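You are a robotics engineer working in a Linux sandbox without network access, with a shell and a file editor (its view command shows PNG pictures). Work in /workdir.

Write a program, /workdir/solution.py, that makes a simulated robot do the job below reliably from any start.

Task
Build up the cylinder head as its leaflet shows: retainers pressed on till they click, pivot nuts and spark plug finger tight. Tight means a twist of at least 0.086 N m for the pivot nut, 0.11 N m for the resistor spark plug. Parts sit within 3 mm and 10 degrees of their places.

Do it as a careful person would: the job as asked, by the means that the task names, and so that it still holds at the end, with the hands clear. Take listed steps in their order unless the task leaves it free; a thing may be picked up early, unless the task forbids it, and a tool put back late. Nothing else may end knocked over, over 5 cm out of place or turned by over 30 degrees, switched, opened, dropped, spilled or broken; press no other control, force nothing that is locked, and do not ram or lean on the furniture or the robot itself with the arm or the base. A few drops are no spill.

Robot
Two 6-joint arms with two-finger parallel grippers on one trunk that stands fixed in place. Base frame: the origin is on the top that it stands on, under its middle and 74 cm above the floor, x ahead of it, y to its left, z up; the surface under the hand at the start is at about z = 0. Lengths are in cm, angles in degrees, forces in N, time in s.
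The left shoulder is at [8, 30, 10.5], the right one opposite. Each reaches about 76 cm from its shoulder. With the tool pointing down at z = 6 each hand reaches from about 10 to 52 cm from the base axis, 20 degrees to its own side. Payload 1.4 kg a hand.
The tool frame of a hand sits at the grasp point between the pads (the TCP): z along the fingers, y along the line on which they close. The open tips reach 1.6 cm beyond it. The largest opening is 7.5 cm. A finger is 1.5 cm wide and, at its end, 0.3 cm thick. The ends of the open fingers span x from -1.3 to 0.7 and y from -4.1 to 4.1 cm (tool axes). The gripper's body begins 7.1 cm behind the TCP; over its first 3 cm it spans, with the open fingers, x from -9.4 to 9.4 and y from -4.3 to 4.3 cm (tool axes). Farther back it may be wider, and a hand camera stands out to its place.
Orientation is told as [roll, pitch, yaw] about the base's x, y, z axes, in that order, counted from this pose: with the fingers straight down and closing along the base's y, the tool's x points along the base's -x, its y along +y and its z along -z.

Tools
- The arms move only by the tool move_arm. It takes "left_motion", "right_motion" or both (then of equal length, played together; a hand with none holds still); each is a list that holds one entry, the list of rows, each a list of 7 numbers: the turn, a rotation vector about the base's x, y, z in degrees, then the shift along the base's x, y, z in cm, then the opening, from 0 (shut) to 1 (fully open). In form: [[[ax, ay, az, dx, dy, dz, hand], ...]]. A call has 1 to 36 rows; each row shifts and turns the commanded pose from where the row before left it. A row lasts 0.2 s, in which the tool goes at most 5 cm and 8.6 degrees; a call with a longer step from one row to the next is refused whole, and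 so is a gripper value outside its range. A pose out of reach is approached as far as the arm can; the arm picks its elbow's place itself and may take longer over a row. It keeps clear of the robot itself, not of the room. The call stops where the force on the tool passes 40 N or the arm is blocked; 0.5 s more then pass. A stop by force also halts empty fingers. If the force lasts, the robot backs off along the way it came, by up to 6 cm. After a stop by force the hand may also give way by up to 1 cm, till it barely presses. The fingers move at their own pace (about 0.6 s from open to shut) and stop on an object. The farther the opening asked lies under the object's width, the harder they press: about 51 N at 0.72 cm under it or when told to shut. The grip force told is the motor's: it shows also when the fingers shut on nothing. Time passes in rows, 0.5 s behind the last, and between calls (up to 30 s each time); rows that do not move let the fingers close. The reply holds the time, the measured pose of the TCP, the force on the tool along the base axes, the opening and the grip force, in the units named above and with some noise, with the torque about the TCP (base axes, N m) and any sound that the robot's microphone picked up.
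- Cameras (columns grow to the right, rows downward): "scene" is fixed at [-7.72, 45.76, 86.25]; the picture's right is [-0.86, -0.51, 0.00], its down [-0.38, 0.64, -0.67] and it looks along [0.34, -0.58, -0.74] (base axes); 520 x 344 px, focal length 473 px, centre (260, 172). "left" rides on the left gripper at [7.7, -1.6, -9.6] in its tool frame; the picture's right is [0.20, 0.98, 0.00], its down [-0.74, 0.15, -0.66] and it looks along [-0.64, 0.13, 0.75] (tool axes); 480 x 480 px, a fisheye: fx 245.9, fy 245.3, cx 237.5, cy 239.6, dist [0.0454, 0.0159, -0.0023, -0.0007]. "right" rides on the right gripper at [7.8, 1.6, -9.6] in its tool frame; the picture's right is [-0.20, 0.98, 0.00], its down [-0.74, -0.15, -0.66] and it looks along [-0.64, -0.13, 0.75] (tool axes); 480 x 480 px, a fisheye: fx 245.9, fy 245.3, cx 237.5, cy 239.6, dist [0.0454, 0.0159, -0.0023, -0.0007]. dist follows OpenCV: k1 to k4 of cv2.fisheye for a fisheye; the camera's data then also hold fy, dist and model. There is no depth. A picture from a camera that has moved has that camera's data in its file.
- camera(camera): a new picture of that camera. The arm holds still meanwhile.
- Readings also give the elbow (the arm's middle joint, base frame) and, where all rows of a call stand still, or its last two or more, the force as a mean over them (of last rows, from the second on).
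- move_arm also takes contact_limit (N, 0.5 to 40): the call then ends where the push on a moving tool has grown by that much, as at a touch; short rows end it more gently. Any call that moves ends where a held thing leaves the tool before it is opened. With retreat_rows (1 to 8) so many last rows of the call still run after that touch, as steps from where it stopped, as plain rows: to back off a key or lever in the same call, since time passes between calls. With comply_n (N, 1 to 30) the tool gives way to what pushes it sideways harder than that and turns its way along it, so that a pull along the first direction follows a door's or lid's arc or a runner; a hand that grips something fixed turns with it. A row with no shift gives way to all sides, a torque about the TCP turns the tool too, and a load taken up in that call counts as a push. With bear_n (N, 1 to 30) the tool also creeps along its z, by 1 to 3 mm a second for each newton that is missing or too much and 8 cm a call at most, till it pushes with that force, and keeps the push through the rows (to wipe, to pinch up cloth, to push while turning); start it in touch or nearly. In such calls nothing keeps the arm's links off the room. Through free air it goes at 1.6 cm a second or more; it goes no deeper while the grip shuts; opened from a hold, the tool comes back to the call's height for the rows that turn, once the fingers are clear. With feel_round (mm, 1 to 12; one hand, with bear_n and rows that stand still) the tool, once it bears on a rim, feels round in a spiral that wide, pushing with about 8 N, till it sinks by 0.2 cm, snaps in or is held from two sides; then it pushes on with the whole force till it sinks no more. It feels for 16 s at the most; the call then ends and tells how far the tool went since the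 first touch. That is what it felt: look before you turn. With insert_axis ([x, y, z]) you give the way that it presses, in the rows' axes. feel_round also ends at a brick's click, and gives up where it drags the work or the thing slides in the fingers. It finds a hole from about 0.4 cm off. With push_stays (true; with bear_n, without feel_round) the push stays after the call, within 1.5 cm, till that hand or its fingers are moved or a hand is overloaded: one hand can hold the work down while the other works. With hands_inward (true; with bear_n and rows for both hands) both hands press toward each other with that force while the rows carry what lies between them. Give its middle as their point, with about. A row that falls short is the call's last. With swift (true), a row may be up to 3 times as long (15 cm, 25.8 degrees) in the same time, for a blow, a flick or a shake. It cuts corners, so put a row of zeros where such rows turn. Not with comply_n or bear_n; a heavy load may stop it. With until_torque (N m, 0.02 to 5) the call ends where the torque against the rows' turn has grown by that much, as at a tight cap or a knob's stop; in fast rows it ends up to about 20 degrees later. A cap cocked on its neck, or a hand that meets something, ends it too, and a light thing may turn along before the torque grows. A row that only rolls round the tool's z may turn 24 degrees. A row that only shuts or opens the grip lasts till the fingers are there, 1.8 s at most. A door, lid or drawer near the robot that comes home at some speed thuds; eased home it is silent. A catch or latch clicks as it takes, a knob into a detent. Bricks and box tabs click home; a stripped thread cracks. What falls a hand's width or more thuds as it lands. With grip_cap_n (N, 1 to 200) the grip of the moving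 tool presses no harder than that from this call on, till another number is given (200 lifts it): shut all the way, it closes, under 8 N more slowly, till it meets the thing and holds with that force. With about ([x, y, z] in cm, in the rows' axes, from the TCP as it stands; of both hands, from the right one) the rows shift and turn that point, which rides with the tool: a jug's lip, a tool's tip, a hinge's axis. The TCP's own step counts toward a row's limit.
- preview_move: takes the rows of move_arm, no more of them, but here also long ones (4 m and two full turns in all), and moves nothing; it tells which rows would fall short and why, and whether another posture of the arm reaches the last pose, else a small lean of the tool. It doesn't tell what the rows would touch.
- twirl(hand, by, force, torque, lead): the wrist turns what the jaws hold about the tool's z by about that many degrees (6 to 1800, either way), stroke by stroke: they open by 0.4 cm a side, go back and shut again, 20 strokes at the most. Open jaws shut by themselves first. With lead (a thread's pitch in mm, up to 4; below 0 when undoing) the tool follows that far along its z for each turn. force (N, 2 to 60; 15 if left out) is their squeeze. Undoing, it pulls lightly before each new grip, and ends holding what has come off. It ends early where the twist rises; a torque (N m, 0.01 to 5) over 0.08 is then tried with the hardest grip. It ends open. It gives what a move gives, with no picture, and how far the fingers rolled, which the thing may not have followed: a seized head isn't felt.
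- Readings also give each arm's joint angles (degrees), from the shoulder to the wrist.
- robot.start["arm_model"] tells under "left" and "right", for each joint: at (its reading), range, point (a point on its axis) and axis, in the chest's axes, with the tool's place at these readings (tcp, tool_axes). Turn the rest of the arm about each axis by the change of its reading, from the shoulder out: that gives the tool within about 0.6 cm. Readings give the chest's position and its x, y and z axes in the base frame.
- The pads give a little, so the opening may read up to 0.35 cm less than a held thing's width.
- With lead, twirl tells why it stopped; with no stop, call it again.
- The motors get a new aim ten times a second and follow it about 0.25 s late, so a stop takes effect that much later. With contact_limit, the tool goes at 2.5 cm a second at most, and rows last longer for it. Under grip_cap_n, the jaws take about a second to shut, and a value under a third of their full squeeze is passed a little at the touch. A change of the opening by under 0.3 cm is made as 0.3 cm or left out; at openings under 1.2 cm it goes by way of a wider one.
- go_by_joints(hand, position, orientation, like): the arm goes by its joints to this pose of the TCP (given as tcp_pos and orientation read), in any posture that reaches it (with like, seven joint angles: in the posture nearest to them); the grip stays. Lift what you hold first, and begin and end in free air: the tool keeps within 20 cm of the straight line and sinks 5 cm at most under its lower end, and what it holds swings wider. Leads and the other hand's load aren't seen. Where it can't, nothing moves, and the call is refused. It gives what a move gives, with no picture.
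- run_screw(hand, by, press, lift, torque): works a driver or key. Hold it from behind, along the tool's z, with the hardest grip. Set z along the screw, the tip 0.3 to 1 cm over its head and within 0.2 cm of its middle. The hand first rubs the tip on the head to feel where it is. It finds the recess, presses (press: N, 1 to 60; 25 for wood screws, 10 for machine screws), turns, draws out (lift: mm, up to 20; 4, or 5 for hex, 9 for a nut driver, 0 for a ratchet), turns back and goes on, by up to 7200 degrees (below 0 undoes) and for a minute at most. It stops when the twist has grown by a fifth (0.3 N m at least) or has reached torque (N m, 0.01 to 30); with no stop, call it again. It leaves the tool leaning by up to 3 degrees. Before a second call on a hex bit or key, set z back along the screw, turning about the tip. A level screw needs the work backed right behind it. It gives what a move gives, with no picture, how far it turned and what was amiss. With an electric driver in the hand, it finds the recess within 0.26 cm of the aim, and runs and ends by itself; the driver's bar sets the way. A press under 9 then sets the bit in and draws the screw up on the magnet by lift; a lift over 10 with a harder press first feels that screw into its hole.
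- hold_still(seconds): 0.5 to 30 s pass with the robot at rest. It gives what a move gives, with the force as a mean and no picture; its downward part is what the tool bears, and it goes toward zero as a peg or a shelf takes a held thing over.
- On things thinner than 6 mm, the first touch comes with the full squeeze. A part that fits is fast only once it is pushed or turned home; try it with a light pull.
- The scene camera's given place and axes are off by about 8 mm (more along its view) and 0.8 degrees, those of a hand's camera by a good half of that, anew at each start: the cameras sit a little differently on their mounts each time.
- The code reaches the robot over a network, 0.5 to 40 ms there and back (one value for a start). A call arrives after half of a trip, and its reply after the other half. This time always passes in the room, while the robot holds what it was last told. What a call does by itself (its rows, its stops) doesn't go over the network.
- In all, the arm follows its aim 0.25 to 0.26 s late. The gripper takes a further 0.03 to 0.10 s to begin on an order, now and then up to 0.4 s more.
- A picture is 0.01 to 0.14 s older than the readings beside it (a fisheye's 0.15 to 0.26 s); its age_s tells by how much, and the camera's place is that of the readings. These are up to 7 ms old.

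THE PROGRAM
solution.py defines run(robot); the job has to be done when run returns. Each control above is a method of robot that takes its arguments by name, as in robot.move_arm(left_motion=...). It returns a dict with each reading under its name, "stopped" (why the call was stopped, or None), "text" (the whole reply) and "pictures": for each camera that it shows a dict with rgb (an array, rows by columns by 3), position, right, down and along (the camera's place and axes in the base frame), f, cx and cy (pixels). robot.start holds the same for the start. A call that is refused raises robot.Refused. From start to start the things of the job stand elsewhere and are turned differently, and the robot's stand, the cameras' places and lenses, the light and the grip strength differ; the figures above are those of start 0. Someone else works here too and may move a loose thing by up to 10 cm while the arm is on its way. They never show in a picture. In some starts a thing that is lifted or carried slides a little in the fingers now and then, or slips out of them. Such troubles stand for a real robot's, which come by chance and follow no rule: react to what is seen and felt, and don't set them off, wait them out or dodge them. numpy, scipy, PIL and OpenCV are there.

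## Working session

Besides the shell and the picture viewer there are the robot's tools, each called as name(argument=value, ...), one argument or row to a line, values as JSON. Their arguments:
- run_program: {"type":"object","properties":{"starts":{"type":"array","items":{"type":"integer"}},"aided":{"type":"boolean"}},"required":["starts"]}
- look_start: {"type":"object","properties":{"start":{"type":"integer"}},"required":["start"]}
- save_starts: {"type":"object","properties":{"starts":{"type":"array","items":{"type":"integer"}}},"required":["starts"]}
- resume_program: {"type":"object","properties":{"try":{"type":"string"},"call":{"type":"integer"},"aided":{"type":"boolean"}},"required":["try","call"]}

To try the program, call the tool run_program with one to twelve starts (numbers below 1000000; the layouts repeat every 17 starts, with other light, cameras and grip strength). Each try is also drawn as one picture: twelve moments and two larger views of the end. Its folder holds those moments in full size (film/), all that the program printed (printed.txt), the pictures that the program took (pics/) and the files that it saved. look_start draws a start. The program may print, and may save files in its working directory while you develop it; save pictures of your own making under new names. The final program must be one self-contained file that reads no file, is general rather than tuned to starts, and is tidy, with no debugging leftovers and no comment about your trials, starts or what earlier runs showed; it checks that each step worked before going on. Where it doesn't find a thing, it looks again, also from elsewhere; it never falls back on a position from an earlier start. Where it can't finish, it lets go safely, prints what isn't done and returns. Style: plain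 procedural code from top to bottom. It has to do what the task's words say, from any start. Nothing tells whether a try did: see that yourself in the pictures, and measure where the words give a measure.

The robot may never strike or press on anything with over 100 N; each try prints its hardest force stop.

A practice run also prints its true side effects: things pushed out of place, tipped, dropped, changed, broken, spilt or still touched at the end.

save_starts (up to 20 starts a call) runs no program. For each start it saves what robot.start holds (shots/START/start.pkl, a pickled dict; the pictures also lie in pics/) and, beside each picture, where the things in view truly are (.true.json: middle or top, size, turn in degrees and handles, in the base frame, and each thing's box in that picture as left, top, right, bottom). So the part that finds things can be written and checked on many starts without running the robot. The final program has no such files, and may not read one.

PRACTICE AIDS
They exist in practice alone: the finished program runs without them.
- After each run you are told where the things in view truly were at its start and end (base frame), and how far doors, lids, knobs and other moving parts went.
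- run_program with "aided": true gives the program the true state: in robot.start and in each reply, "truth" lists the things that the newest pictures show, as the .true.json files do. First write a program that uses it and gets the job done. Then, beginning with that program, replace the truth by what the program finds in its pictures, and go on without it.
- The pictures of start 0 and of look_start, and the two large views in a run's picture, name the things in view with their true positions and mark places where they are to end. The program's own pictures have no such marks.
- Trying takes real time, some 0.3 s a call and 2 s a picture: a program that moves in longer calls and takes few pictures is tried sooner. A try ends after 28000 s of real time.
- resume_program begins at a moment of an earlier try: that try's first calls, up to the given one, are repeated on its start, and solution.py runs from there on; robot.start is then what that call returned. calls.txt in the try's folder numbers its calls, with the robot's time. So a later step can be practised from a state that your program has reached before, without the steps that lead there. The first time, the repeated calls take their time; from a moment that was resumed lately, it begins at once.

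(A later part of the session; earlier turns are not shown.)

View /workdir/v/a.png

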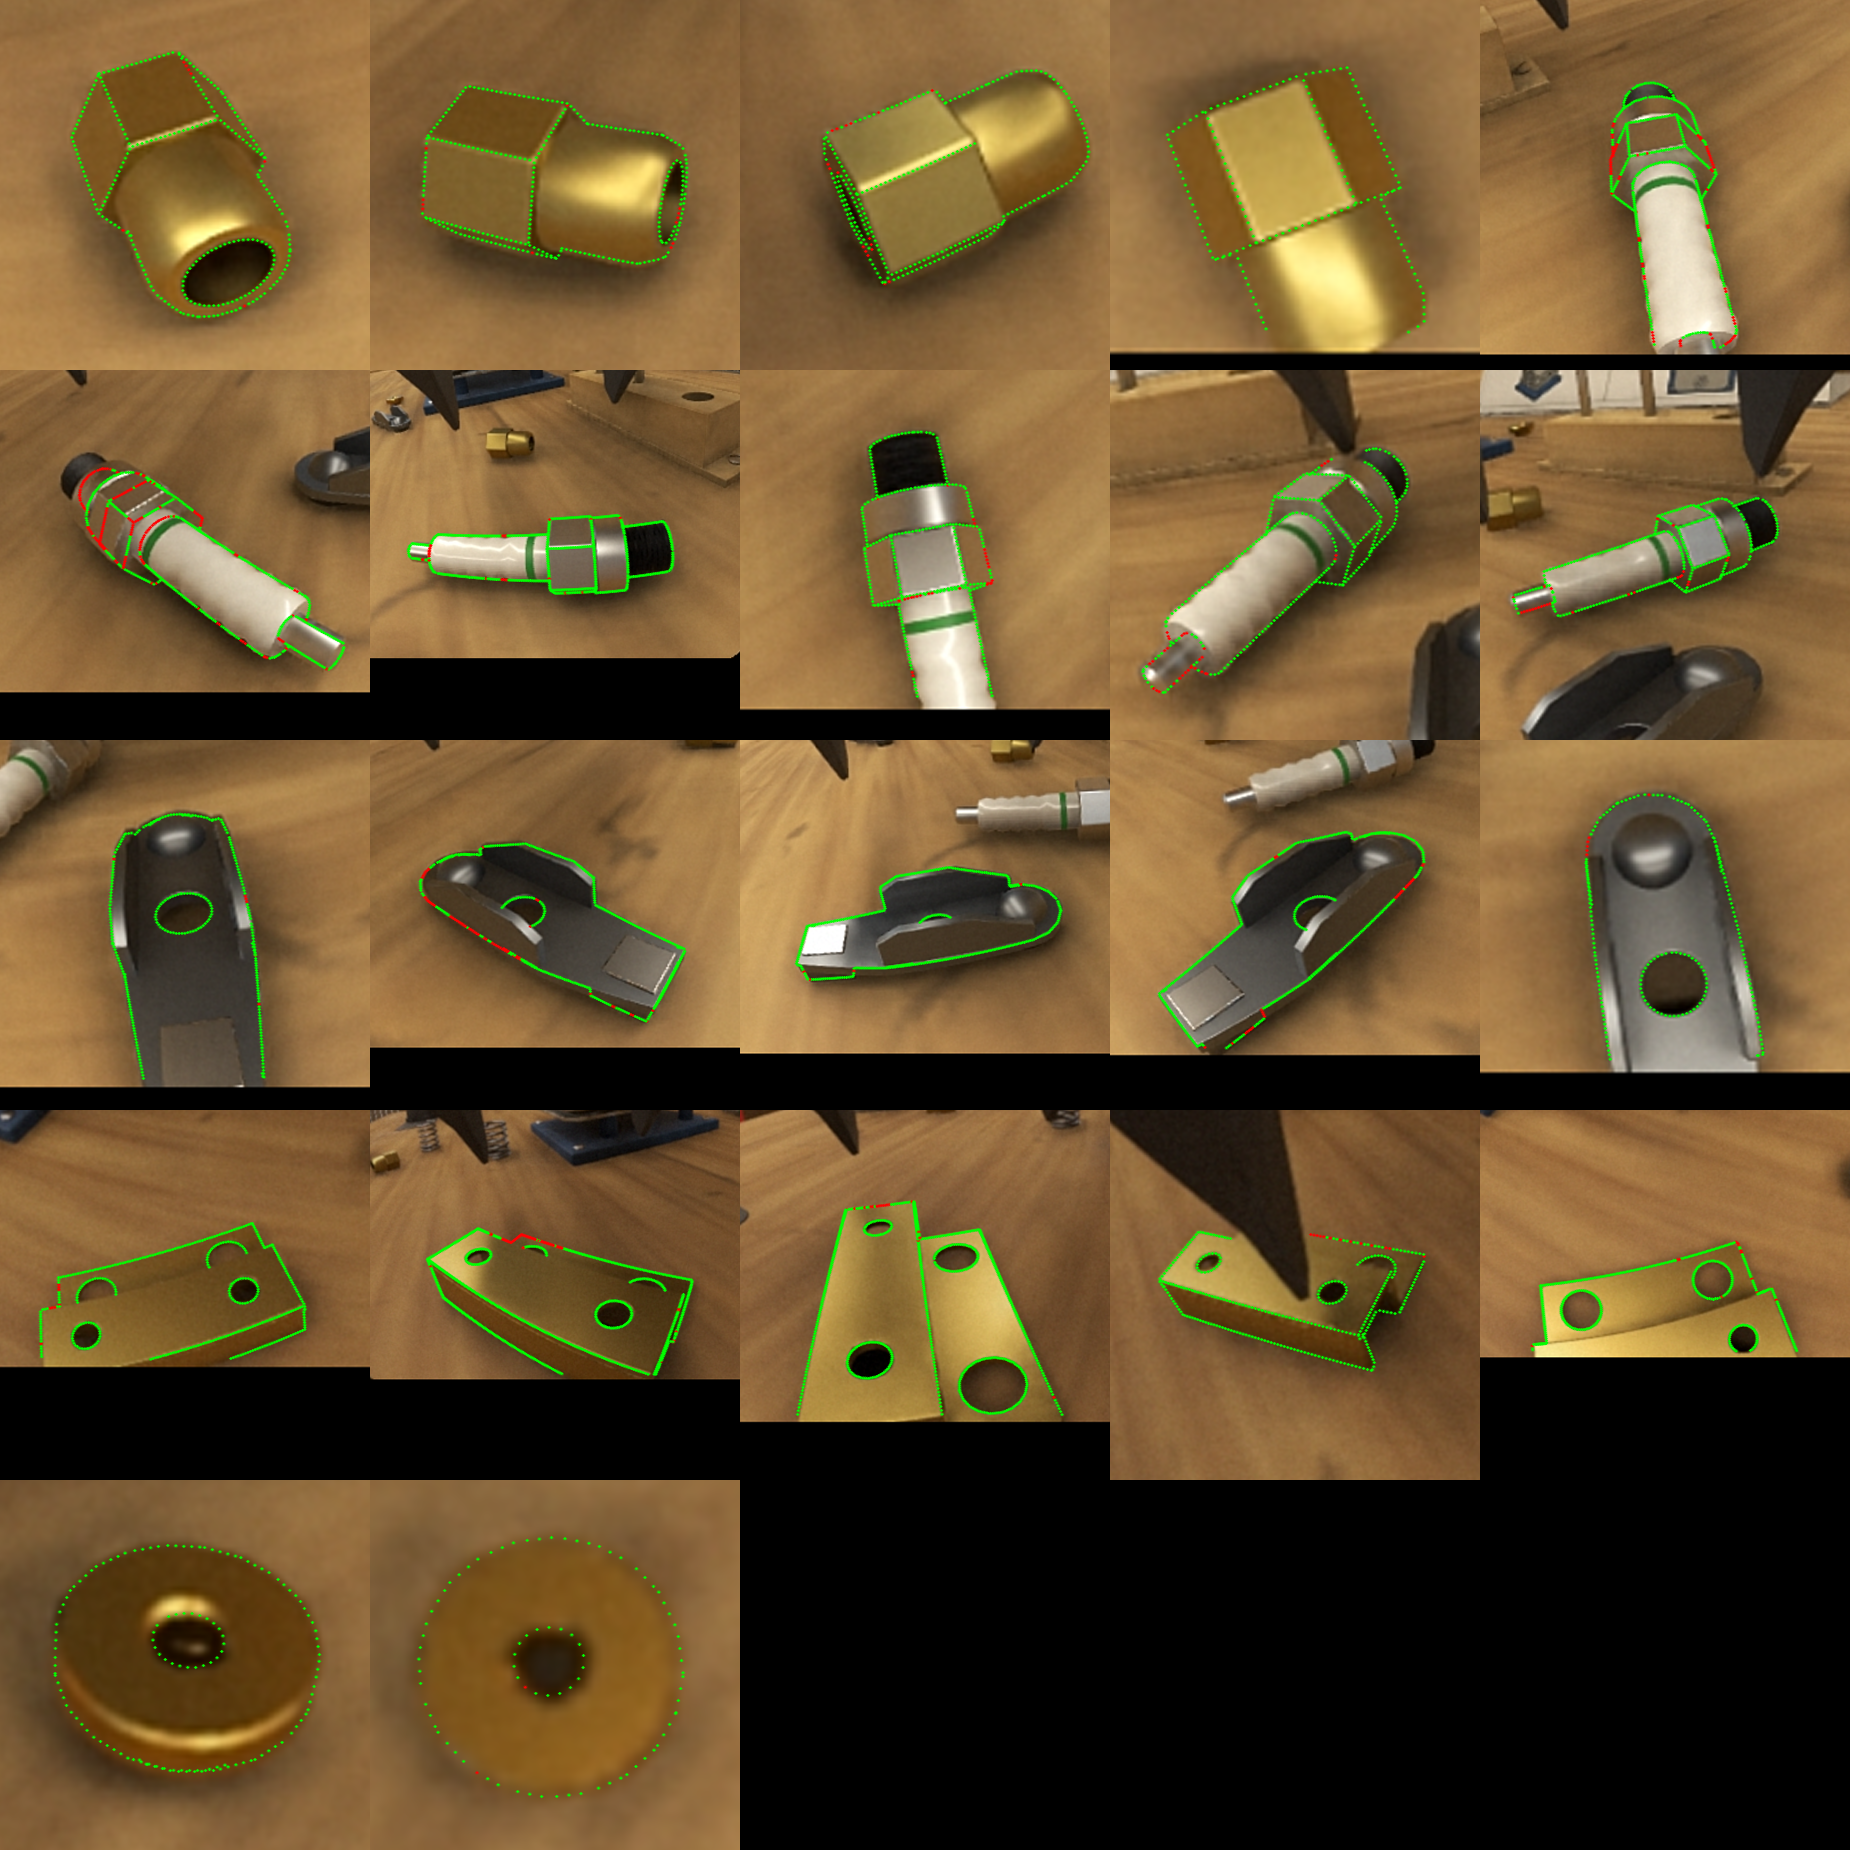

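```bash
cd /workdir && ls && cat dev.py
```

```text
__pycache__
ba.py
ba_fing.pkl
ba_fing.py
ba_head.pkl
ba_head.py
ba_parts.py
cal1.pkl
cal1.py
cal2.py
dev.py
kin.py
models.py
mont.py
pics
pv.py
runs
sfm0.pkl
sfm0.py
shots
solution.py
start0
v
vis.py
zoom.py
import numpy as np, pickle, time
from scipy.spatial.transform import Rotation as Rot
R0=np.diag([-1.,1,-1])
def rx(a): return Rot.from_euler('x',a,degrees=True).as_matrix()
def ry(a): return Rot.from_euler('y',a,degrees=True).as_matrix()
def rz(a): return Rot.from_euler('z',a,degrees=True).as_matrix()
def ori(o): return Rot.from_euler('xyz',o,degrees=True).as_matrix()@R0
def down(yaw,tilt=0): return rz(yaw)@ry(-tilt)@R0
def rv(R): return Rot.from_matrix(R).as_rotvec(degrees=True)
def vr(v): return Rot.from_rotvec(v,degrees=True).as_matrix()
IDX=[0,1,3,4,5,6]
def make_arm(m,chest=(0,0,10.5)):
    P=np.array(m['point'])[IDX]+chest; A=np.array(m['axis'])[IDX]; A/=np.linalg.norm(A,axis=1)[:,None]
    U,_,V=np.linalg.svd(np.array(m['tool_axes']).T); R=U@V
    s=np.linalg.lstsq(np.c_[A[4],-A[5]],P[5]-P[4],rcond=None)[0]; W=P[4]+s[0]*A[4]
    a=dict(base=P[0,:2],off=R.T@(np.array(m['tcp'])+chest-W),range=np.array(m['range'])[IDX])
    psi=np.arctan2(-A[1,0],A[1,1]); e=np.array([np.cos(psi),np.sin(psi)])
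    pts=np.array([[(p[:2]-a['base'])@e,p[2]] for p in (P[1],P[2],P[3],W)])
    a['S']=pts[0]; a['L']=np.linalg.norm(np.diff(pts,axis=0),axis=1)
    a['sign']=np.array([np.sign(A[0,2]),1,1,1,np.sign(A[4,0]),np.sign(A[5]@R[:,2])]); a['zero']=np.zeros(6)
    a['zero']=np.array(m['at'])[IDX]-ik(a,np.array(m['tcp'])+chest,R)
    return a
def ik(a,p,R):
    W=p-R@a['off']; d=W[:2]-a['base']; psi=np.arctan2(d[1],d[0]); c,s=np.cos(psi),np.sin(psi)
    Q=np.array([[c,s,0],[-s,c,0],[0,0,1]])@R
    t3=np.arctan2(Q[0,2],Q[2,2])%(2*np.pi); phi=np.arcsin(np.clip(Q[1,2],-1,1))
    n=np.array([np.cos(t3),0,-np.sin(t3)]); roll=np.arctan2(-n@Q[:,1],n@Q[:,0])
    v=np.array([np.hypot(*d),W[2]])-a['L'][2]*np.array([np.sin(t3),np.cos(t3)])-a['S']; D=np.hypot(*v); l1,l2=a['L'][:2]
    ce=(D*D-l1*l1-l2*l2)/(2*l1*l2)
    if abs(ce)>1: return np.full(6,np.nan)
    e=np.arccos(ce); t1=np.arctan2(v[0],v[1])-np.arctan2(l2*np.sin(e),l1+l2*np.cos(e))
    return a['zero']+a['sign']*np.degrees([psi,t1,e,t3-t1-e,phi,roll])
def fk(a,q):
    psi,t1,e,w,phi,roll=np.radians((np.asarray(q)-a['zero'])*a['sign']); t=np.cumsum([t1,e,w])
    r=a['S'][0]+a['L']@np.sin(t); z=a['S'][1]+a['L']@np.cos(t)
    R=Rot.from_euler('ZYXZ',[psi,t[2],-phi,roll]).as_matrix() if 0 else (Rot.from_euler('ZY',[psi,t[2]])*Rot.from_euler('XZ',[-phi,roll])).as_matrix()
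    return np.r_[a['base']+r*np.array([np.cos(psi),np.sin(psi)]),z]+R@a['off'],R
def margin(a,q):
    m=np.min(np.minimum(q-a['range'][:,0],a['range'][:,1]-q))
    return -99 if np.isnan(m) else m
class Bot:
    def __init__(s,robot,arms=None):
        s.robot=robot; s.r=robot.start; s.log=[]
        am=s.r.get('arm_model') or pickle.load(open('/workdir/shots/0/start.pkl','rb'))['arm_model']
        s.arm={h:make_arm(am[h]) for h in ('left','right')}
        s.cmd={h:s.pose(h) for h in s.arm}; s.grip={h:1. for h in s.arm}; s.pics=[]
    def pose(s,h): return np.array(s.r[h+'_tcp_pos']),ori(s.r[h+'_orientation'])
    def q(s,h): return ik(s.arm[h],*s.pose(h))
    def path(s,h,poses,g=None,**kw):
        if g is not None: s.grip[h]=g
        rows=[];p,R=s.cmd[h]
        for p2,R2 in poses:
            rows.append([*map(float,rv(R2@R.T)),*map(float,p2-p),float(s.grip[h])]); p,R=p2,R2
        for i in range(0,len(rows),36):
            s.r=s.robot.move_arm(**{h+'_motion':[rows[i:i+36]]},**kw)
            s.cmd[h]=poses[min(i+35,len(rows)-1)]
            t=s.r['text']
            odd=[l for l in t.split('\n') if not l.startswith(('left_','right_','chest','time_s','left joints','right joints','stops so'))]
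            if odd: print('   !',odd)
            if 'now the measured' in t or 'out of reach' in t: s.cmd[h]=s.pose(h)
            s.log.append((h,s.cmd[h],{k:v for k,v in s.r.items() if k!='pictures'}))
            if s.r['stopped']: break
        return s.r
    def go(s,h,p,R=None,g=None,step=3,**kw):
        p0,Q=s.cmd[h]; p=np.array(p,float); R=Q if R is None else R
        a=rv(R@Q.T); n=int(max(1,np.ceil(np.linalg.norm(p-p0)/step),np.ceil(np.linalg.norm(a)/7)))
        poses=[(p0+(p-p0)*k/n,vr(a*k/n)@Q) for k in range(1,n+1)]
        m=min(margin(s.arm[h],ik(s.arm[h],*x)) for x in poses)
        if m<.5: print('UNREACH',h,p,m); return None
        return s.path(h,poses,g,**kw)
    def goj(s,h,p,R,g=None):
        a=s.arm[h]; q0=ik(a,*s.cmd[h]); q1=ik(a,np.array(p,float),R)
        if margin(a,q1)<.5: print('UNREACH',h,p,q1.round()); return None
        for n in range(1,200):
            P=[fk(a,q0+(q1-q0)*k/n) for k in range(n+1)]
            if all(np.linalg.norm(u[0]-v[0])<4 and np.linalg.norm(rv(u[1]@v[1].T))<8 for u,v in zip(P,P[1:])): break
        return s.path(h,P[1:],g)
    def wait(s,h,n=1,g=None): return s.path(h,[s.cmd[h]]*n,g)
    def pic(s,c,tag=''):
        x=s.robot.camera(camera=c); p=x['pictures'][c]
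        s.pics.append(dict(p,cam=c,tag=tag,r={k:v for k,v in s.r.items() if k!='pictures'},truth=x.get('truth'),cmd=dict(s.cmd))); return p
    def save(s): pickle.dump(dict(pics=s.pics,log=s.log),open('data.pkl','wb'))
def cam_axes(p): 
    U,_,V=np.linalg.svd(np.array([p['right'],p['down'],p['along']]).T); return U@V
def lens(p,c):
    c=np.atleast_2d(c); r=np.hypot(c[:,0],c[:,1])+1e-12; t=np.arctan2(r,c[:,2]); k=p['dist']; td=t*(1+k[0]*t**2+k[1]*t**4+k[2]*t**6+k[3]*t**8)
    return np.c_[p['cx']+p['f']*td*c[:,0]/r,p['cy']+p['fy']*td*c[:,1]/r]
def unlens(p,u):
    u=np.atleast_2d(u); x=(u[:,0]-p['cx'])/p['f']; y=(u[:,1]-p['cy'])/p['fy']; td=np.hypot(x,y)+1e-12; t=td.copy(); k=p['dist']
    for _ in range(8): t=td/(1+k[0]*t**2+k[1]*t**4+k[2]*t**6+k[3]*t**8)
    return np.c_[np.sin(t)*x/td,np.sin(t)*y/td,np.cos(t)]
def proj(p,X,pose=None):
    c,A=pose or (p['position'],cam_axes(p)); return lens(p,(np.atleast_2d(X)-c)@A)
```

```bash
cd /workdir && cat vis.py models.py
```

```text
import numpy as np, cv2
from scipy.spatial import ConvexHull
from scipy.ndimage import map_coordinates
from dev import *
def frame(p=(0,0,0),R=np.eye(3)):
    T=np.eye(4); T[:3,:3]=R; T[:3,3]=p; return T
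def inv(T): return frame(-T[:3,:3].T@T[:3,3],T[:3,:3].T)
def app(T,X): return np.asarray(X)@T[:3,:3].T+T[:3,3]
def camT(p): return frame(p['position'],cam_axes(p))
def ring(r,z,x=0,y=0,n=20,a0=0):
    a=np.arange(n)*2*np.pi/n+a0; return np.c_[x+r*np.cos(a),y+r*np.sin(a),np.full(n,z)]
def cyl(r,z0,z1,x=0,y=0,r1=None,n=20,a0=0): return np.r_[ring(r,z0,x,y,n,a0),ring(r if r1 is None else r1,z1,x,y,n,a0)]
def rrect(x0,x1,y0,y1,r,z,n=6):
    out=[]
    for k,(x,y) in enumerate([(x1-r,y1-r),(x0+r,y1-r),(x0+r,y0+r),(x1-r,y0+r)]):
        a=np.pi/2*(k+np.arange(n+1)/n); out.append(np.c_[x+r*np.cos(a),y+r*np.sin(a),np.full(n+1,z)])
    return np.concatenate(out)
def box(x0,x1,y0,y1,z0,z1): return np.array([[x,y,z] for x in (x0,x1) for y in (y0,y1) for z in (z0,z1)],float)
def prism(P,z1): return np.r_[P,P*[1,1,0]+[0,0,z1]]
NONE,ANY,DARK,GREY,BRASS,OUT=range(6)
def model(solids,loops=()):
    """solids: (points, kind of outline, kind of crease); loops: (points ccw seen from the side they face, kind)"""
    V=[];E=[];N=[];K=[];PL=[];first=[];n=0;own=[];vs=[]
    for si,(P,ko,kc) in enumerate(solids):
        h=ConvexHull(P); eq=h.equations
        for i,nb in enumerate(h.neighbors):
            for k,j in enumerate(nb):
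                c=eq[i,:3]@eq[j,:3]
                if j>i and c<.99999:
                    E.append(np.delete(h.simplices[i],k)+n); N.append([eq[i,:3],eq[j,:3]]); K.append([ko,kc if c<.75 else NONE]); own.append(si)
        first.append(sum(map(len,PL))); PL.append(eq[np.unique(eq.round(5),axis=0,return_index=True)[1]]); V.append(P); vs.append((n,n+len(P))); n+=len(P)
    for P,k in loops:
        nr=np.cross(P[1]-P[0],P[len(P)//2]-P[0]); nr/=np.linalg.norm(nr)
        for i in range(len(P)):
            E.append([n+i,n+(i+1)%len(P)]); N.append([nr,nr]); K.append([NONE,k]); own.append(-1)
        V.append(P); n+=len(P)
    return dict(V=np.concatenate(V),E=np.array(E),N=np.array(N),K=np.array(K),PL=np.concatenate(PL),first=np.array(first),own=np.array(own),vs=vs,ko=np.array([x[1] for x in solids]))
def hits(m,c,X,grow=-.02,far=1.):
    d0=m['PL'][:,:3]@c+m['PL'][:,3]-grow; d1=X@m['PL'][:,:3].T+m['PL'][:,3]-grow
    den=d0-d1; t=d0/np.where(abs(den)<1e-9,1e-9,den)
    tin=np.maximum.reduceat(np.where(den>0,t,np.where(d0>0,np.inf,0)),m['first'],axis=1)
    tout=np.minimum.reduceat(np.where(den<0,t,far),m['first'],axis=1)
    return tin<np.minimum(tout,far)
def hidden(m,c,X,grow=-.02,far=1.): return hits(m,c,X,grow,far).any(1)
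def samples(m,T,p,others=(),gap=2.5):
    """T: model in the camera's frame. others: (model, pose in camera frame, margin)"""
    c=inv(T)[:3,3]; A=m['V'][m['E'][:,0]]; B=m['V'][m['E'][:,1]]
    f=np.einsum('ekj,ej->ek',m['N'],c-A)>0
    kind=np.where(f[:,0]!=f[:,1],m['K'][:,0],np.where(f[:,0],m['K'][:,1],NONE)); e=np.flatnonzero(kind)
    L=np.linalg.norm(lens(p,app(T,A[e]))-lens(p,app(T,B[e])),axis=1)/gap; S=np.r_[0,np.cumsum(L)]
    s=np.arange(.5,S[-1]); k=np.searchsorted(S,s)-1; t=(s-S[k])/L[k]; e=e[k]
    X=A[e]+t[:,None]*(B[e]-A[e]); Y=app(T,X); u=lens(p,Y)
    ok=(u>4).all(1)&(u<475).all(1)&(np.hypot(u[:,0]-p['cx'],u[:,1]-p['cy'])<272)&~hidden(m,c,X)
    for o,To,g in others: Ti=inv(To); ok&=~hidden(o,Ti[:3,3],app(Ti,Y),g)
    e,t,X,u=e[ok],t[ok],X[ok],u[ok]
    d=B[e]-A[e]; d/=np.linalg.norm(d,axis=1)[:,None]
    tan=lens(p,app(T,X+.01*d))-u; tan/=np.linalg.norm(tan,axis=1)[:,None]; n=np.c_[-tan[:,1],tan[:,0]]
    out=np.where((m['own'][e]<0)[:,None],np.cross(d,m['N'][e,0]),m['N'][e].sum(1))
    n*=np.sign(((lens(p,app(T,X+.01*out))-u)*n).sum(1)+1e-12)[:,None]
    ray=app(inv(T),unlens(p,u+.8*n)); same=m['ko'][None,:]==m['K'][e,:1]
    keep=~((hits(m,c,ray,0,1e3)&same).any(1)&(f[e,0]!=f[e,1])&(m['K'][e,0]!=ANY))
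    return {k:v[keep] for k,v in dict(e=e,t=t,X=X,u=u,n=n,kind=kind[e]).items()}
def profiles(p,s,L,step=.5):
    d=np.arange(-L,L+.01,step); dd=np.arange(-L-1,L+1.01,step); im=p.setdefault('im',p['rgb'].astype(np.float32))
    tan=s['n'][:,::-1]*[1,-1]; c=0
    for k in (-1,0,1):
        U=(s['u'][:,None]+k*tan[:,None]+dd[None,:,None]*s['n'][:,None]).astype(np.float32)
        c=c+cv2.remap(im,U[...,0],U[...,1],cv2.INTER_LINEAR,borderMode=cv2.BORDER_REPLICATE)/3
    k=int(round(1/step)); g=(c[:,k+k//2:-(k//2)]-c[:,k//2:-(k+k//2)]); mean=(c[:,2*k:]+c[:,:-2*k])/2+15
    y=g.mean(2)/mean.mean(2); b=g[...,2]/mean[...,2]-g[...,0]/mean[...,0]; K=s['kind'][:,None]
    r=np.select([K==DARK,K==GREY,K==BRASS],[y.clip(0),np.hypot(2*(-b).clip(0),.0*y),np.hypot(2*b.clip(0),.5*y)],np.hypot(y,2*b))
    return d,r
def peaks(d,r,lo=.035):
    a,b,c=r[:,:-2],r[:,1:-1],r[:,2:]; ok=(b>a)&(b>=c)&(b>lo)
    off=d[1:-1]+(d[1]-d[0])*.5*(a-c)/np.where(ok,a-2*b+c,-1)
    w=np.where(ok,b*b/(b*b+.1**2),0); top=np.argsort(-w,axis=1)[:,:6]
    return np.take_along_axis(off,top,1),np.take_along_axis(w,top,1)
def jac(p,T,s):
    Y=app(T,s['X']); u=s['u']; G=np.stack([((lens(p,Y+1e-3*T[:3,k])-u)*s['n']).sum(1)*1e3 for k in range(3)],1)
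    return np.c_[G,np.cross(s['X'],G)*np.pi/180]
def nudge(T,x): return T@frame(x[:3],vr(x[3:]))
def soft(off,w,pred,sg):
    g=w*np.exp(-.5*((off-pred[:,None])/sg)**2); tot=g.sum(1)
    return (g*off).sum(1)/(tot+1e-9),tot/(tot+.15)
def fit(p,m,T,W,others=(),sig=(4,2,1,.6),gap=2.5,T0=None):
    """W: 6x6 information of the prior about T0 in the model's frame"""
    T0=T if T0 is None else T0
    for sg in sig:
        s=samples(m,T,p,others,gap)
        if len(s['u'])<8: return T,0,None
        off,w=peaks(*profiles(p,s,np.ceil(3*sg+1))); J=jac(p,T,s); x=np.zeros(6); D=inv(T)@T0; x0=np.r_[D[:3,3],rv(D[:3,:3])]
        for _ in range(12):
            y,k=soft(off,w,J@x,sg); k=k/(4*sg*sg); H=J.T@(J*k[:,None]); x=np.linalg.solve(H+W,J.T@(k*y)+W@x0)
        T=nudge(T,x)
    y,k=soft(off,w,J@x,.6)
    return T,k.mean(),dict(s,y=y,k=k,H=H,res=y-J@x)
def draw(p,S,cx,cy,r,size=800,tag=''):
    from zoom import crop
    im=crop(p['rgb'],cx,cy,r,size,False,tag); k=size/2/r
    for s in S:
        for i,u in enumerate(s['u']):
            col=(0,255,0) if 'k' not in s or s['k'][i]>.4 else (255,0,0)
            cv2.circle(im,(int(16*(size/2-k*(u[0]-cx))),int(16*(size/2-k*(u[1]-cy)))),14,col,-1,cv2.LINE_AA,4)
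    return im
from vis import *
from ba_fing import MOUNT
from functools import lru_cache
H=8.42
def head_model():
    S=[(prism(rrect(-8.8,4.4,-5.5,5.5,1.4,H),H-.25),NONE,NONE),(prism(rrect(-8.7,4.3,-5.4,5.4,1.4,H-.1),2.4),NONE,NONE),(box(-9.15,5.1,-6.55,6.55,0,1.),GREY,NONE)]
    L=[(rrect(-8.8,4.4,-5.5,5.5,1.4,H),GREY),(ring(.71,H,-7.2),DARK),(ring(1.3,H,-7.2,n=28),ANY),(rrect(-4.19,3.46,-4.18,4.18,1.,H+.45),ANY)]
    for y in (-2.1,2.1):
        S+=[(cyl(.58,H,12.29,0,y),DARK,NONE),(cyl(.415,12.29,13.94,0,y),DARK,NONE),(cyl(.745,H,9.09,-2.5,y),ANY,NONE),(cyl(.3,H,10.5,-2.5,y),ANY,NONE),(cyl(.26,10.5,12.31,-2.5,y),ANY,NONE)]
        L+=[(ring(.418,H,2,y),DARK)]
    return model(S,L)
HEAD=head_model()
@lru_cache(64)
def hand_model(w):
    sec=lambda z,xf,xb,yi,yo,yb: np.array([[xf,yi,z],[xf,yo,z],[xb,yi,z],[xb,yb,z]])
    A=sec(1.455,.603,-.575,.008,.289,.289);B=sec(-.943,.561,-2.654,.069,.707,.5);C=sec(-5.1,.632,-6.469,.36,2.339,1.5); S=[]
    for s in (1,-1):
        S+=[((P+[0,w/2,0])*[1,s,1],k,NONE) for P,k in ((np.r_[A,B],DARK),(np.r_[B,C],DARK),(box(-6,.9,.1,2.6,-7.4,-4.8),NONE))]
    return model(S+[(box(-9.4,.6,-4.6,4.6,-10.,-6.6),NONE,NONE),(cyl(2.833,-17,-9.8,-4.4,n=40),DARK,NONE)])
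def mount(p,h,w=7.5):
    c=MOUNT[h][:3,3]; A=np.eye(6); A[:3,3:]=np.cross(np.eye(3),c).T*np.pi/180; W=A.T@np.diag(np.array([.4,.4,.4,.3,.3,.3])**-2)@A
    T,sc,_=fit(p,hand_model(w),inv(MOUNT[h]),W,sig=(10,7,4,2,1,.6),gap=2); return inv(T),sc
def tcpT(p,h=None): h=h or p['cam']; return frame(p['r'][h+'_tcp_pos'],ori(p['r'][h+'_orientation']))
def shift_search(p,m,T,others,L=30):
    """best image shift of the model's edges, applied as a turn of the camera"""
    s=samples(m,T,p,others,4); d,r=profiles(p,s,int(L*1.5)); r=cv2.GaussianBlur((r*r/(r*r+.01)).astype(np.float32),(9,1),3)
    g=np.arange(-L,L+1,2.); U=np.stack(np.meshgrid(g,g),-1).reshape(-1,2); k=np.round((U@s['n'].T-d[0])*2).astype(int).clip(0,len(d)-1)
    sc=r[np.arange(len(r)),k].mean(1); u=U[sc.argmax()]; c=s['u'].mean(0); a,b=unlens(p,[c,c+u]); return frame([0,0,0],vr(np.degrees(np.cross(a,b))))@T
```

```bash
cd /workdir && cat ba_parts.py cal2.py zoom.py pv.py solution.py
```

```text
from ba import *
from models import *
import sys
def Q(q): return type('G',(),q)
def nut(q):
    g=Q(q); return model([(cyl(g.R,g.h1,g.h2,n=6),BRASS,ANY),(np.r_[cyl(g.r,g.h0,g.h1),ring(g.r0,0),ring(g.r1,g.h0*.4)],BRASS,NONE)],[(ring(g.rh,0)[::-1],DARK),(ring(g.rh,g.h2),DARK)])
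def plug(q):
    g=Q(q); return model([(cyl(g.rt,0,g.h0),DARK,NONE),(cyl(g.rc,g.h0,g.h1),ANY,NONE),(cyl(g.R,g.h1,g.h2,n=6),ANY,ANY),(cyl(g.ri,g.h2,g.h3,r1=g.rj),GREY,NONE),(cyl(g.rk,g.h3,g.h4),ANY,NONE)])
def rocker(q):
    g=Q(q); a=np.linspace(-np.pi/2,np.pi/2,9)
    P=np.r_[np.c_[g.xd+g.rd*np.cos(a),g.rd*np.sin(a),0*a],[[0,g.w,0],[g.xk,g.w,0],[g.x0,g.w0,0],[g.x0,-g.w0,0],[g.xk,-g.w,0],[0,-g.w,0]]]+[0,0,g.z0]
    S=[(prism(P,g.z1),GREY,NONE),(np.r_[ring(g.rb,g.z1,g.xd),ring(g.rb*.75,g.z1+g.hb*.65,g.xd),ring(g.rb*.3,g.z1+g.hb,g.xd)],GREY,NONE),(box(g.x0+.1,g.x0+1.2,-g.wf,g.wf,g.zf,g.z0),GREY,NONE)]
    for s in (1,-1):
        W=np.array([[g.a0,g.z1],[g.a0,g.za],[g.a1,g.zt],[g.a2,g.zt],[g.a3,g.zb],[g.a3,g.z1]]); S.append((np.array([[x,s*y,z] for x,z in W for y in (g.w-.17,g.w)]),GREY,NONE))
    return model(S,[(ring(g.rh,g.z1),ANY)])
def guide(q):
    g=Q(q); S=[(box(g.x0,g.x1,-g.w0,g.w0,0,g.t),BRASS,NONE),(box(g.x1,g.x2,-g.w1,g.w1,g.h-.25,g.h),BRASS,ANY),(box(g.x1,g.x1+.2,-g.w0,g.w0,0,g.h-.25),BRASS,NONE),(box(g.x2-.2,g.x2,-g.w2,g.w2,0,g.h-.25),BRASS,NONE)]
    return model(S,[(ring(g.R,g.t,0,y),ANY) for y in (-2.1,2.1)]+[(ring(g.r,g.h,g.xr,y),DARK) for y in (-2.1,2.1)])
def retainer(q):
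    g=Q(q); return model([(cyl(g.R,g.z0,g.z1),BRASS,NONE),(cyl(g.r,0,g.z0),BRASS,NONE)],[(ring(g.rh,g.z1),ANY)])
def lying(t,zc,c): return frame([*t['centre'][:2],zc],rz(t['yaw']-90)@ry(90)@rz(0)@rz(90))@frame([0,0,-c])
CFG=dict(nut=(nut,dict(R=.866,h1=1.15,h2=2.3,r=.72,h0=.5,r0=.56,r1=.66,rh=.42),dict(R=.005),lambda t:lying(t,.75,1.15),'005_start6',range(4),'pivot nut'),
plug=(plug,dict(rt=.66,h0=1.2,rc=1.,h1=1.95,R=1.1,h2=3.1,ri=.66,rj=.6,h3=6.6,rk=.25,h4=7.3),dict(h4=.01),lambda t:lying(t,.97,3.65),'005_start6',[9,10,11,12,4,7],'resistor spark plug'),
rocker=(rocker,dict(xd=2,rd=.85,w=.95,xk=-1.1,x0=-3.3,w0=.7,z0=.5,z1=.8,rb=.6,hb=.5,wf=.55,zf=.1,a0=-1.1,za=1.3,a1=-.4,zt=1.7,a2=.7,a3=1.8,zb=1.2,rh=.48),dict(xd=.01,zt=.01),lambda t:frame([*t['centre'][:2],0],rz(t['yaw']+90))@frame([.2,0,0]),'005_start6',[4,5,6,7,8],'rocker arm'),
guide=(guide,dict(x0=-1,x1=1,x2=3,w0=3.1,w1=3.3,w2=3.3,t=.2,h=1.62,R=.66,r=.39,xr=2),{},lambda t:frame([*t['centre'][:2],0],rz(t['yaw']+90))@frame([-1,0,0]),'005_start0',range(5),'push rod guide'),
retainer=(retainer,dict(R=1.1,z0=.4,z1=.9,r=.7,rh=.33),dict(R=.005,z1=.005),lambda t:frame([*t['centre'][:2],0]),'005_start6',[19,20],'spring retainer'))
if __name__=='__main__':
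  ims=[]
  for name in sys.argv[1:]:
    f,par,sd,pose,run,ids,nm=CFG[name]; P=pickle.load(open(f'runs/{run}/data.pkl','rb'))['pics']; views=[]; m=f(par)
    for i in ids:
        p=P[i]; h=p['cam']; M=mount(p,h)[0]; t=min((t for t in P[ids[0]]['truth'] if t['name']==nm),key=lambda t:np.linalg.norm(np.array(t['centre'])-P[ids[0]]['position']))
        o=[(hand_model(7.5),inv(M),.15)]; T=inv(tcpT(p)@M)@pose(t); T=shift_search(p,m,T,o,50 if name=='retainer' else 36)
        T,sc,_=fit(p,m,T,np.diag([2,2,2,.2,.2,.2]),o,sig=(6,4,3,2),gap=1.5); views.append([p,T,o])
    print(name); par,S=ba(f,par,sd,views,sigs=(3,3,2,2,1.2,.8,.6),psd=(.5,.5,.5,2,2,2))
    for (p,T,o),s in zip(views,S): ims.append(draw(p,[s],*s['u'].mean(0),np.ptp(s['u'],axis=0).max()*.7,370))
  tile(ims,5)
from models import *
from scipy.optimize import least_squares
import kin
np.set_printoptions(precision=2,suppress=True,linewidth=170)
out,M=pickle.load(open('cal1.pkl','rb')); A={h:make_arm(kin.AM[h]) for h in M}; TH=frame([37,1,0])
D=pickle.load(open('runs/006_start16/data.pkl','rb'))
def gravity(a,q):
    # torque of a rough mass model, per joint
    def U(q):
        psi,t1,e,w,phi,roll=np.radians((q-a['zero'])*a['sign']); t=np.cumsum([t1,e,w]); z=np.cumsum(a['L']*np.cos(t)); p,R=fk(a,q)
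        return 1.2*z[0]/2+.6*z[0]+1.*(z[0]+z[1])/2+.45*z[1]+.4*z[2]+.75*(p+R@[-4,0,-9])[2]
    return np.array([(U(q+np.eye(6)[j]*.1)-U(q))/np.radians(.1)*.0981 for j in range(6)])*-1
def pred(h,p,x,mode):
    a=A[h]; T=tcpT(p); q=ik(a,T[:3,3],T[:3,:3]); dq=x[:6].copy()
    if 'g' in mode: dq+=x[6:12]*p['g']
    if 'b' in mode: dq+=x[12:18]*p['lag']
    T=frame(*fk(a,q+dq))
    if 't' in mode: T=nudge(T,x[18:24])
    if 'w' in mode: T=nudge(frame([*a['base'],0]),x[24:30])@frame([*-a['base'],0])@T
    return T
for h in M:
    O=[list(o) for o in out if o[0]==h]
    for o in O:
        p=o[1]; T=tcpT(p); q=ik(A[h],T[:3,3],T[:3,:3]); p['g']=gravity(A[h],q); p['lag']=np.sign(ik(A[h],*p['cmd'][h])-q)
    def res(x,mode,O):
        r=[]
        for _,p,tool,sc,Hh,T in O:
            E=inv(T)@inv(pred(h,p,x,mode)@M[h])@TH; e=np.r_[E[:3,3],rv(E[:3,:3])]; r.append(np.linalg.cholesky(np.linalg.inv(np.linalg.inv(Hh)+np.diag([.01]*3+[.05]*3)**2)).T@e)
        return np.r_[np.concatenate(r),x/3]
    good=[o for o in O if o[3]>.6]; x=least_squares(res,np.zeros(30),args=('',good)).x
    for o in O:
        T=inv(pred(h,o[1],x,'')@M[h])@TH; T,sc,s=fit(o[1],HEAD,T,np.eye(6)*.5,[(hand_model(7.5),inv(M[h]),.15)],sig=(3,2,1,.6,.6)); o[2:]=TH@inv(T)@inv(M[h]),sc,s['H'],T
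    print(h,np.array([o[3] for o in O]))
    for mode in ('','g','b','t','w','gb','gw','gbt','gbtw'):
        s=least_squares(res,np.zeros(30),args=(mode,O)); x=s.x
        E=np.array([np.r_[(o[2]@[-0,0,1,1])[:3]-(pred(h,o[1],x,mode)@[0,0,1,1])[:3],rv(o[2][:3,:3]@pred(h,o[1],x,mode)[:3,:3].T)] for o in O])
        print(mode,'rms',np.sqrt(np.mean(s.fun**2)).round(2),np.sqrt((E**2).mean(0)),'x',x[:6],x[6:][x[6:].round(4)!=0])
import sys,pickle,numpy as np,cv2
from PIL import Image,ImageDraw
def crop(rgb,cx,cy,r,S=800,grid=True,tag=''):
    # picture is shown rotated by 180; labels give the original pixel coordinates
    k=S/(2*r); M=np.array([[-k,0,S/2+k*cx],[0,-k,S/2+k*cy]])
    im=Image.fromarray(cv2.warpAffine(rgb,M,(S,S),flags=cv2.INTER_CUBIC)); D=ImageDraw.Draw(im)
    if grid:
        st=10 if r<70 else 20
        for u in range(int((cx-r)//st*st),int(cx+r),st):
            x=M[0,0]*u+M[0,2]; D.line([(x,0),(x,8)],fill=(0,255,255)); D.text((x-8,8),str(u),fill=(0,255,255))
        for v in range(int((cy-r)//st*st),int(cy+r),st):
            y=M[1,1]*v+M[1,2]; D.line([(0,y),(8,y)],fill=(0,255,255)); D.text((10,y-5),str(v),fill=(0,255,255))
    D.text((40,S-14),tag,fill=(255,255,0))
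    return np.array(im)
def tile(ims,cols,out='v/a.png'):
    while len(ims)%cols: ims.append(np.zeros_like(ims[0]))
    Image.fromarray(np.vstack([np.hstack(ims[i:i+cols]) for i in range(0,len(ims),cols)])).save(out)
import sys,pickle,numpy as np
from mont import mont
d=pickle.load(open(sys.argv[1]+'/data.pkl','rb'))
ids=eval(sys.argv[2]); cols=int(sys.argv[3]); sc=float(sys.argv[4])
P=[d['pics'][i] for i in ids]
mont([p['rgb'][::-1,::-1].copy() if p['cam']!='scene' else p['rgb'] for p in P],sys.argv[5] if len(sys.argv)>5 else 'v/a.png',cols,sc,[f"{i} {p['tag']}" for i,p in zip(ids,P)])
import sys; sys.path.insert(0,'/workdir')
from dev import *
def run(robot):
    b=Bot(robot)
    for h in ('left','right'):
        b.goj(h,[30,30 if h=='left' else -30,16],down(0,5))
        for g in (1,.6,.3,.1,0): b.wait(h,2,g); b.wait(h,1); b.pic(h,'g%s'%g)
    b.goj('left',[24,20,24],down(0,35),.0);b.goj('right',[24,-20,24],down(0,35),.4)
    # left camera looks at the right gripper
    b.goj('left',[22,10,26],down(-80,55))
    for p,y,t in [([26,-6,17],0,5),([24,-4,17],90,5),([24,-6,17],-20,5),([24,-6,17],45,5),([24,-6,17],140,5)]:
        if b.goj('right',p,down(y,t)): b.wait('right',2); b.pic('left',str((p,y,t)))
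    b.goj('left',[22,22,26],down(-60,55)); b.goj('right',[24,-20,24],down(0,35),1); b.goj('left',[24,25,24],down(0,35),1)
    rng=np.random.default_rng(0)
    for h in ('left','right'):
        a=b.arm[h]; n=0
        while n<24:
            R=rz(rng.uniform(-150,150))@ry(-rng.uniform(-15,40))@rx(rng.uniform(-25,25))@R0
            ray=np.array([-.64,0,.75]); ray=R@vr([0,rng.uniform(12,36),0])@vr([rng.uniform(-20,20),0,0])@ray
            cam=np.array([35,1,9])-ray*rng.uniform(14,30); p=cam-R@[7.7,0,-9.6]
            if p[2]<17.5 or cam[2]<19 or p[0]>46 or margin(a,ik(a,p,R))<5 or p[0]<14: continue
            q0=ik(a,*b.cmd[h]); q1=ik(a,p,R); P=[fk(a,q0+(q1-q0)*k/20) for k in range(21)]
            if min(min(x[2],(x+Q@[7.7,0,-9.6])[2]-2) for x,Q in P)<16.5: continue
            b.goj(h,p,R); b.wait(h,2); b.pic(h,'cal'); n+=1
        b.goj(h,b.cmd[h][0]+[0,0,3],b.cmd[h][1]); b.goj(h,[30,30 if h=='left' else -30,26],down(0,35))
    b.save()
```

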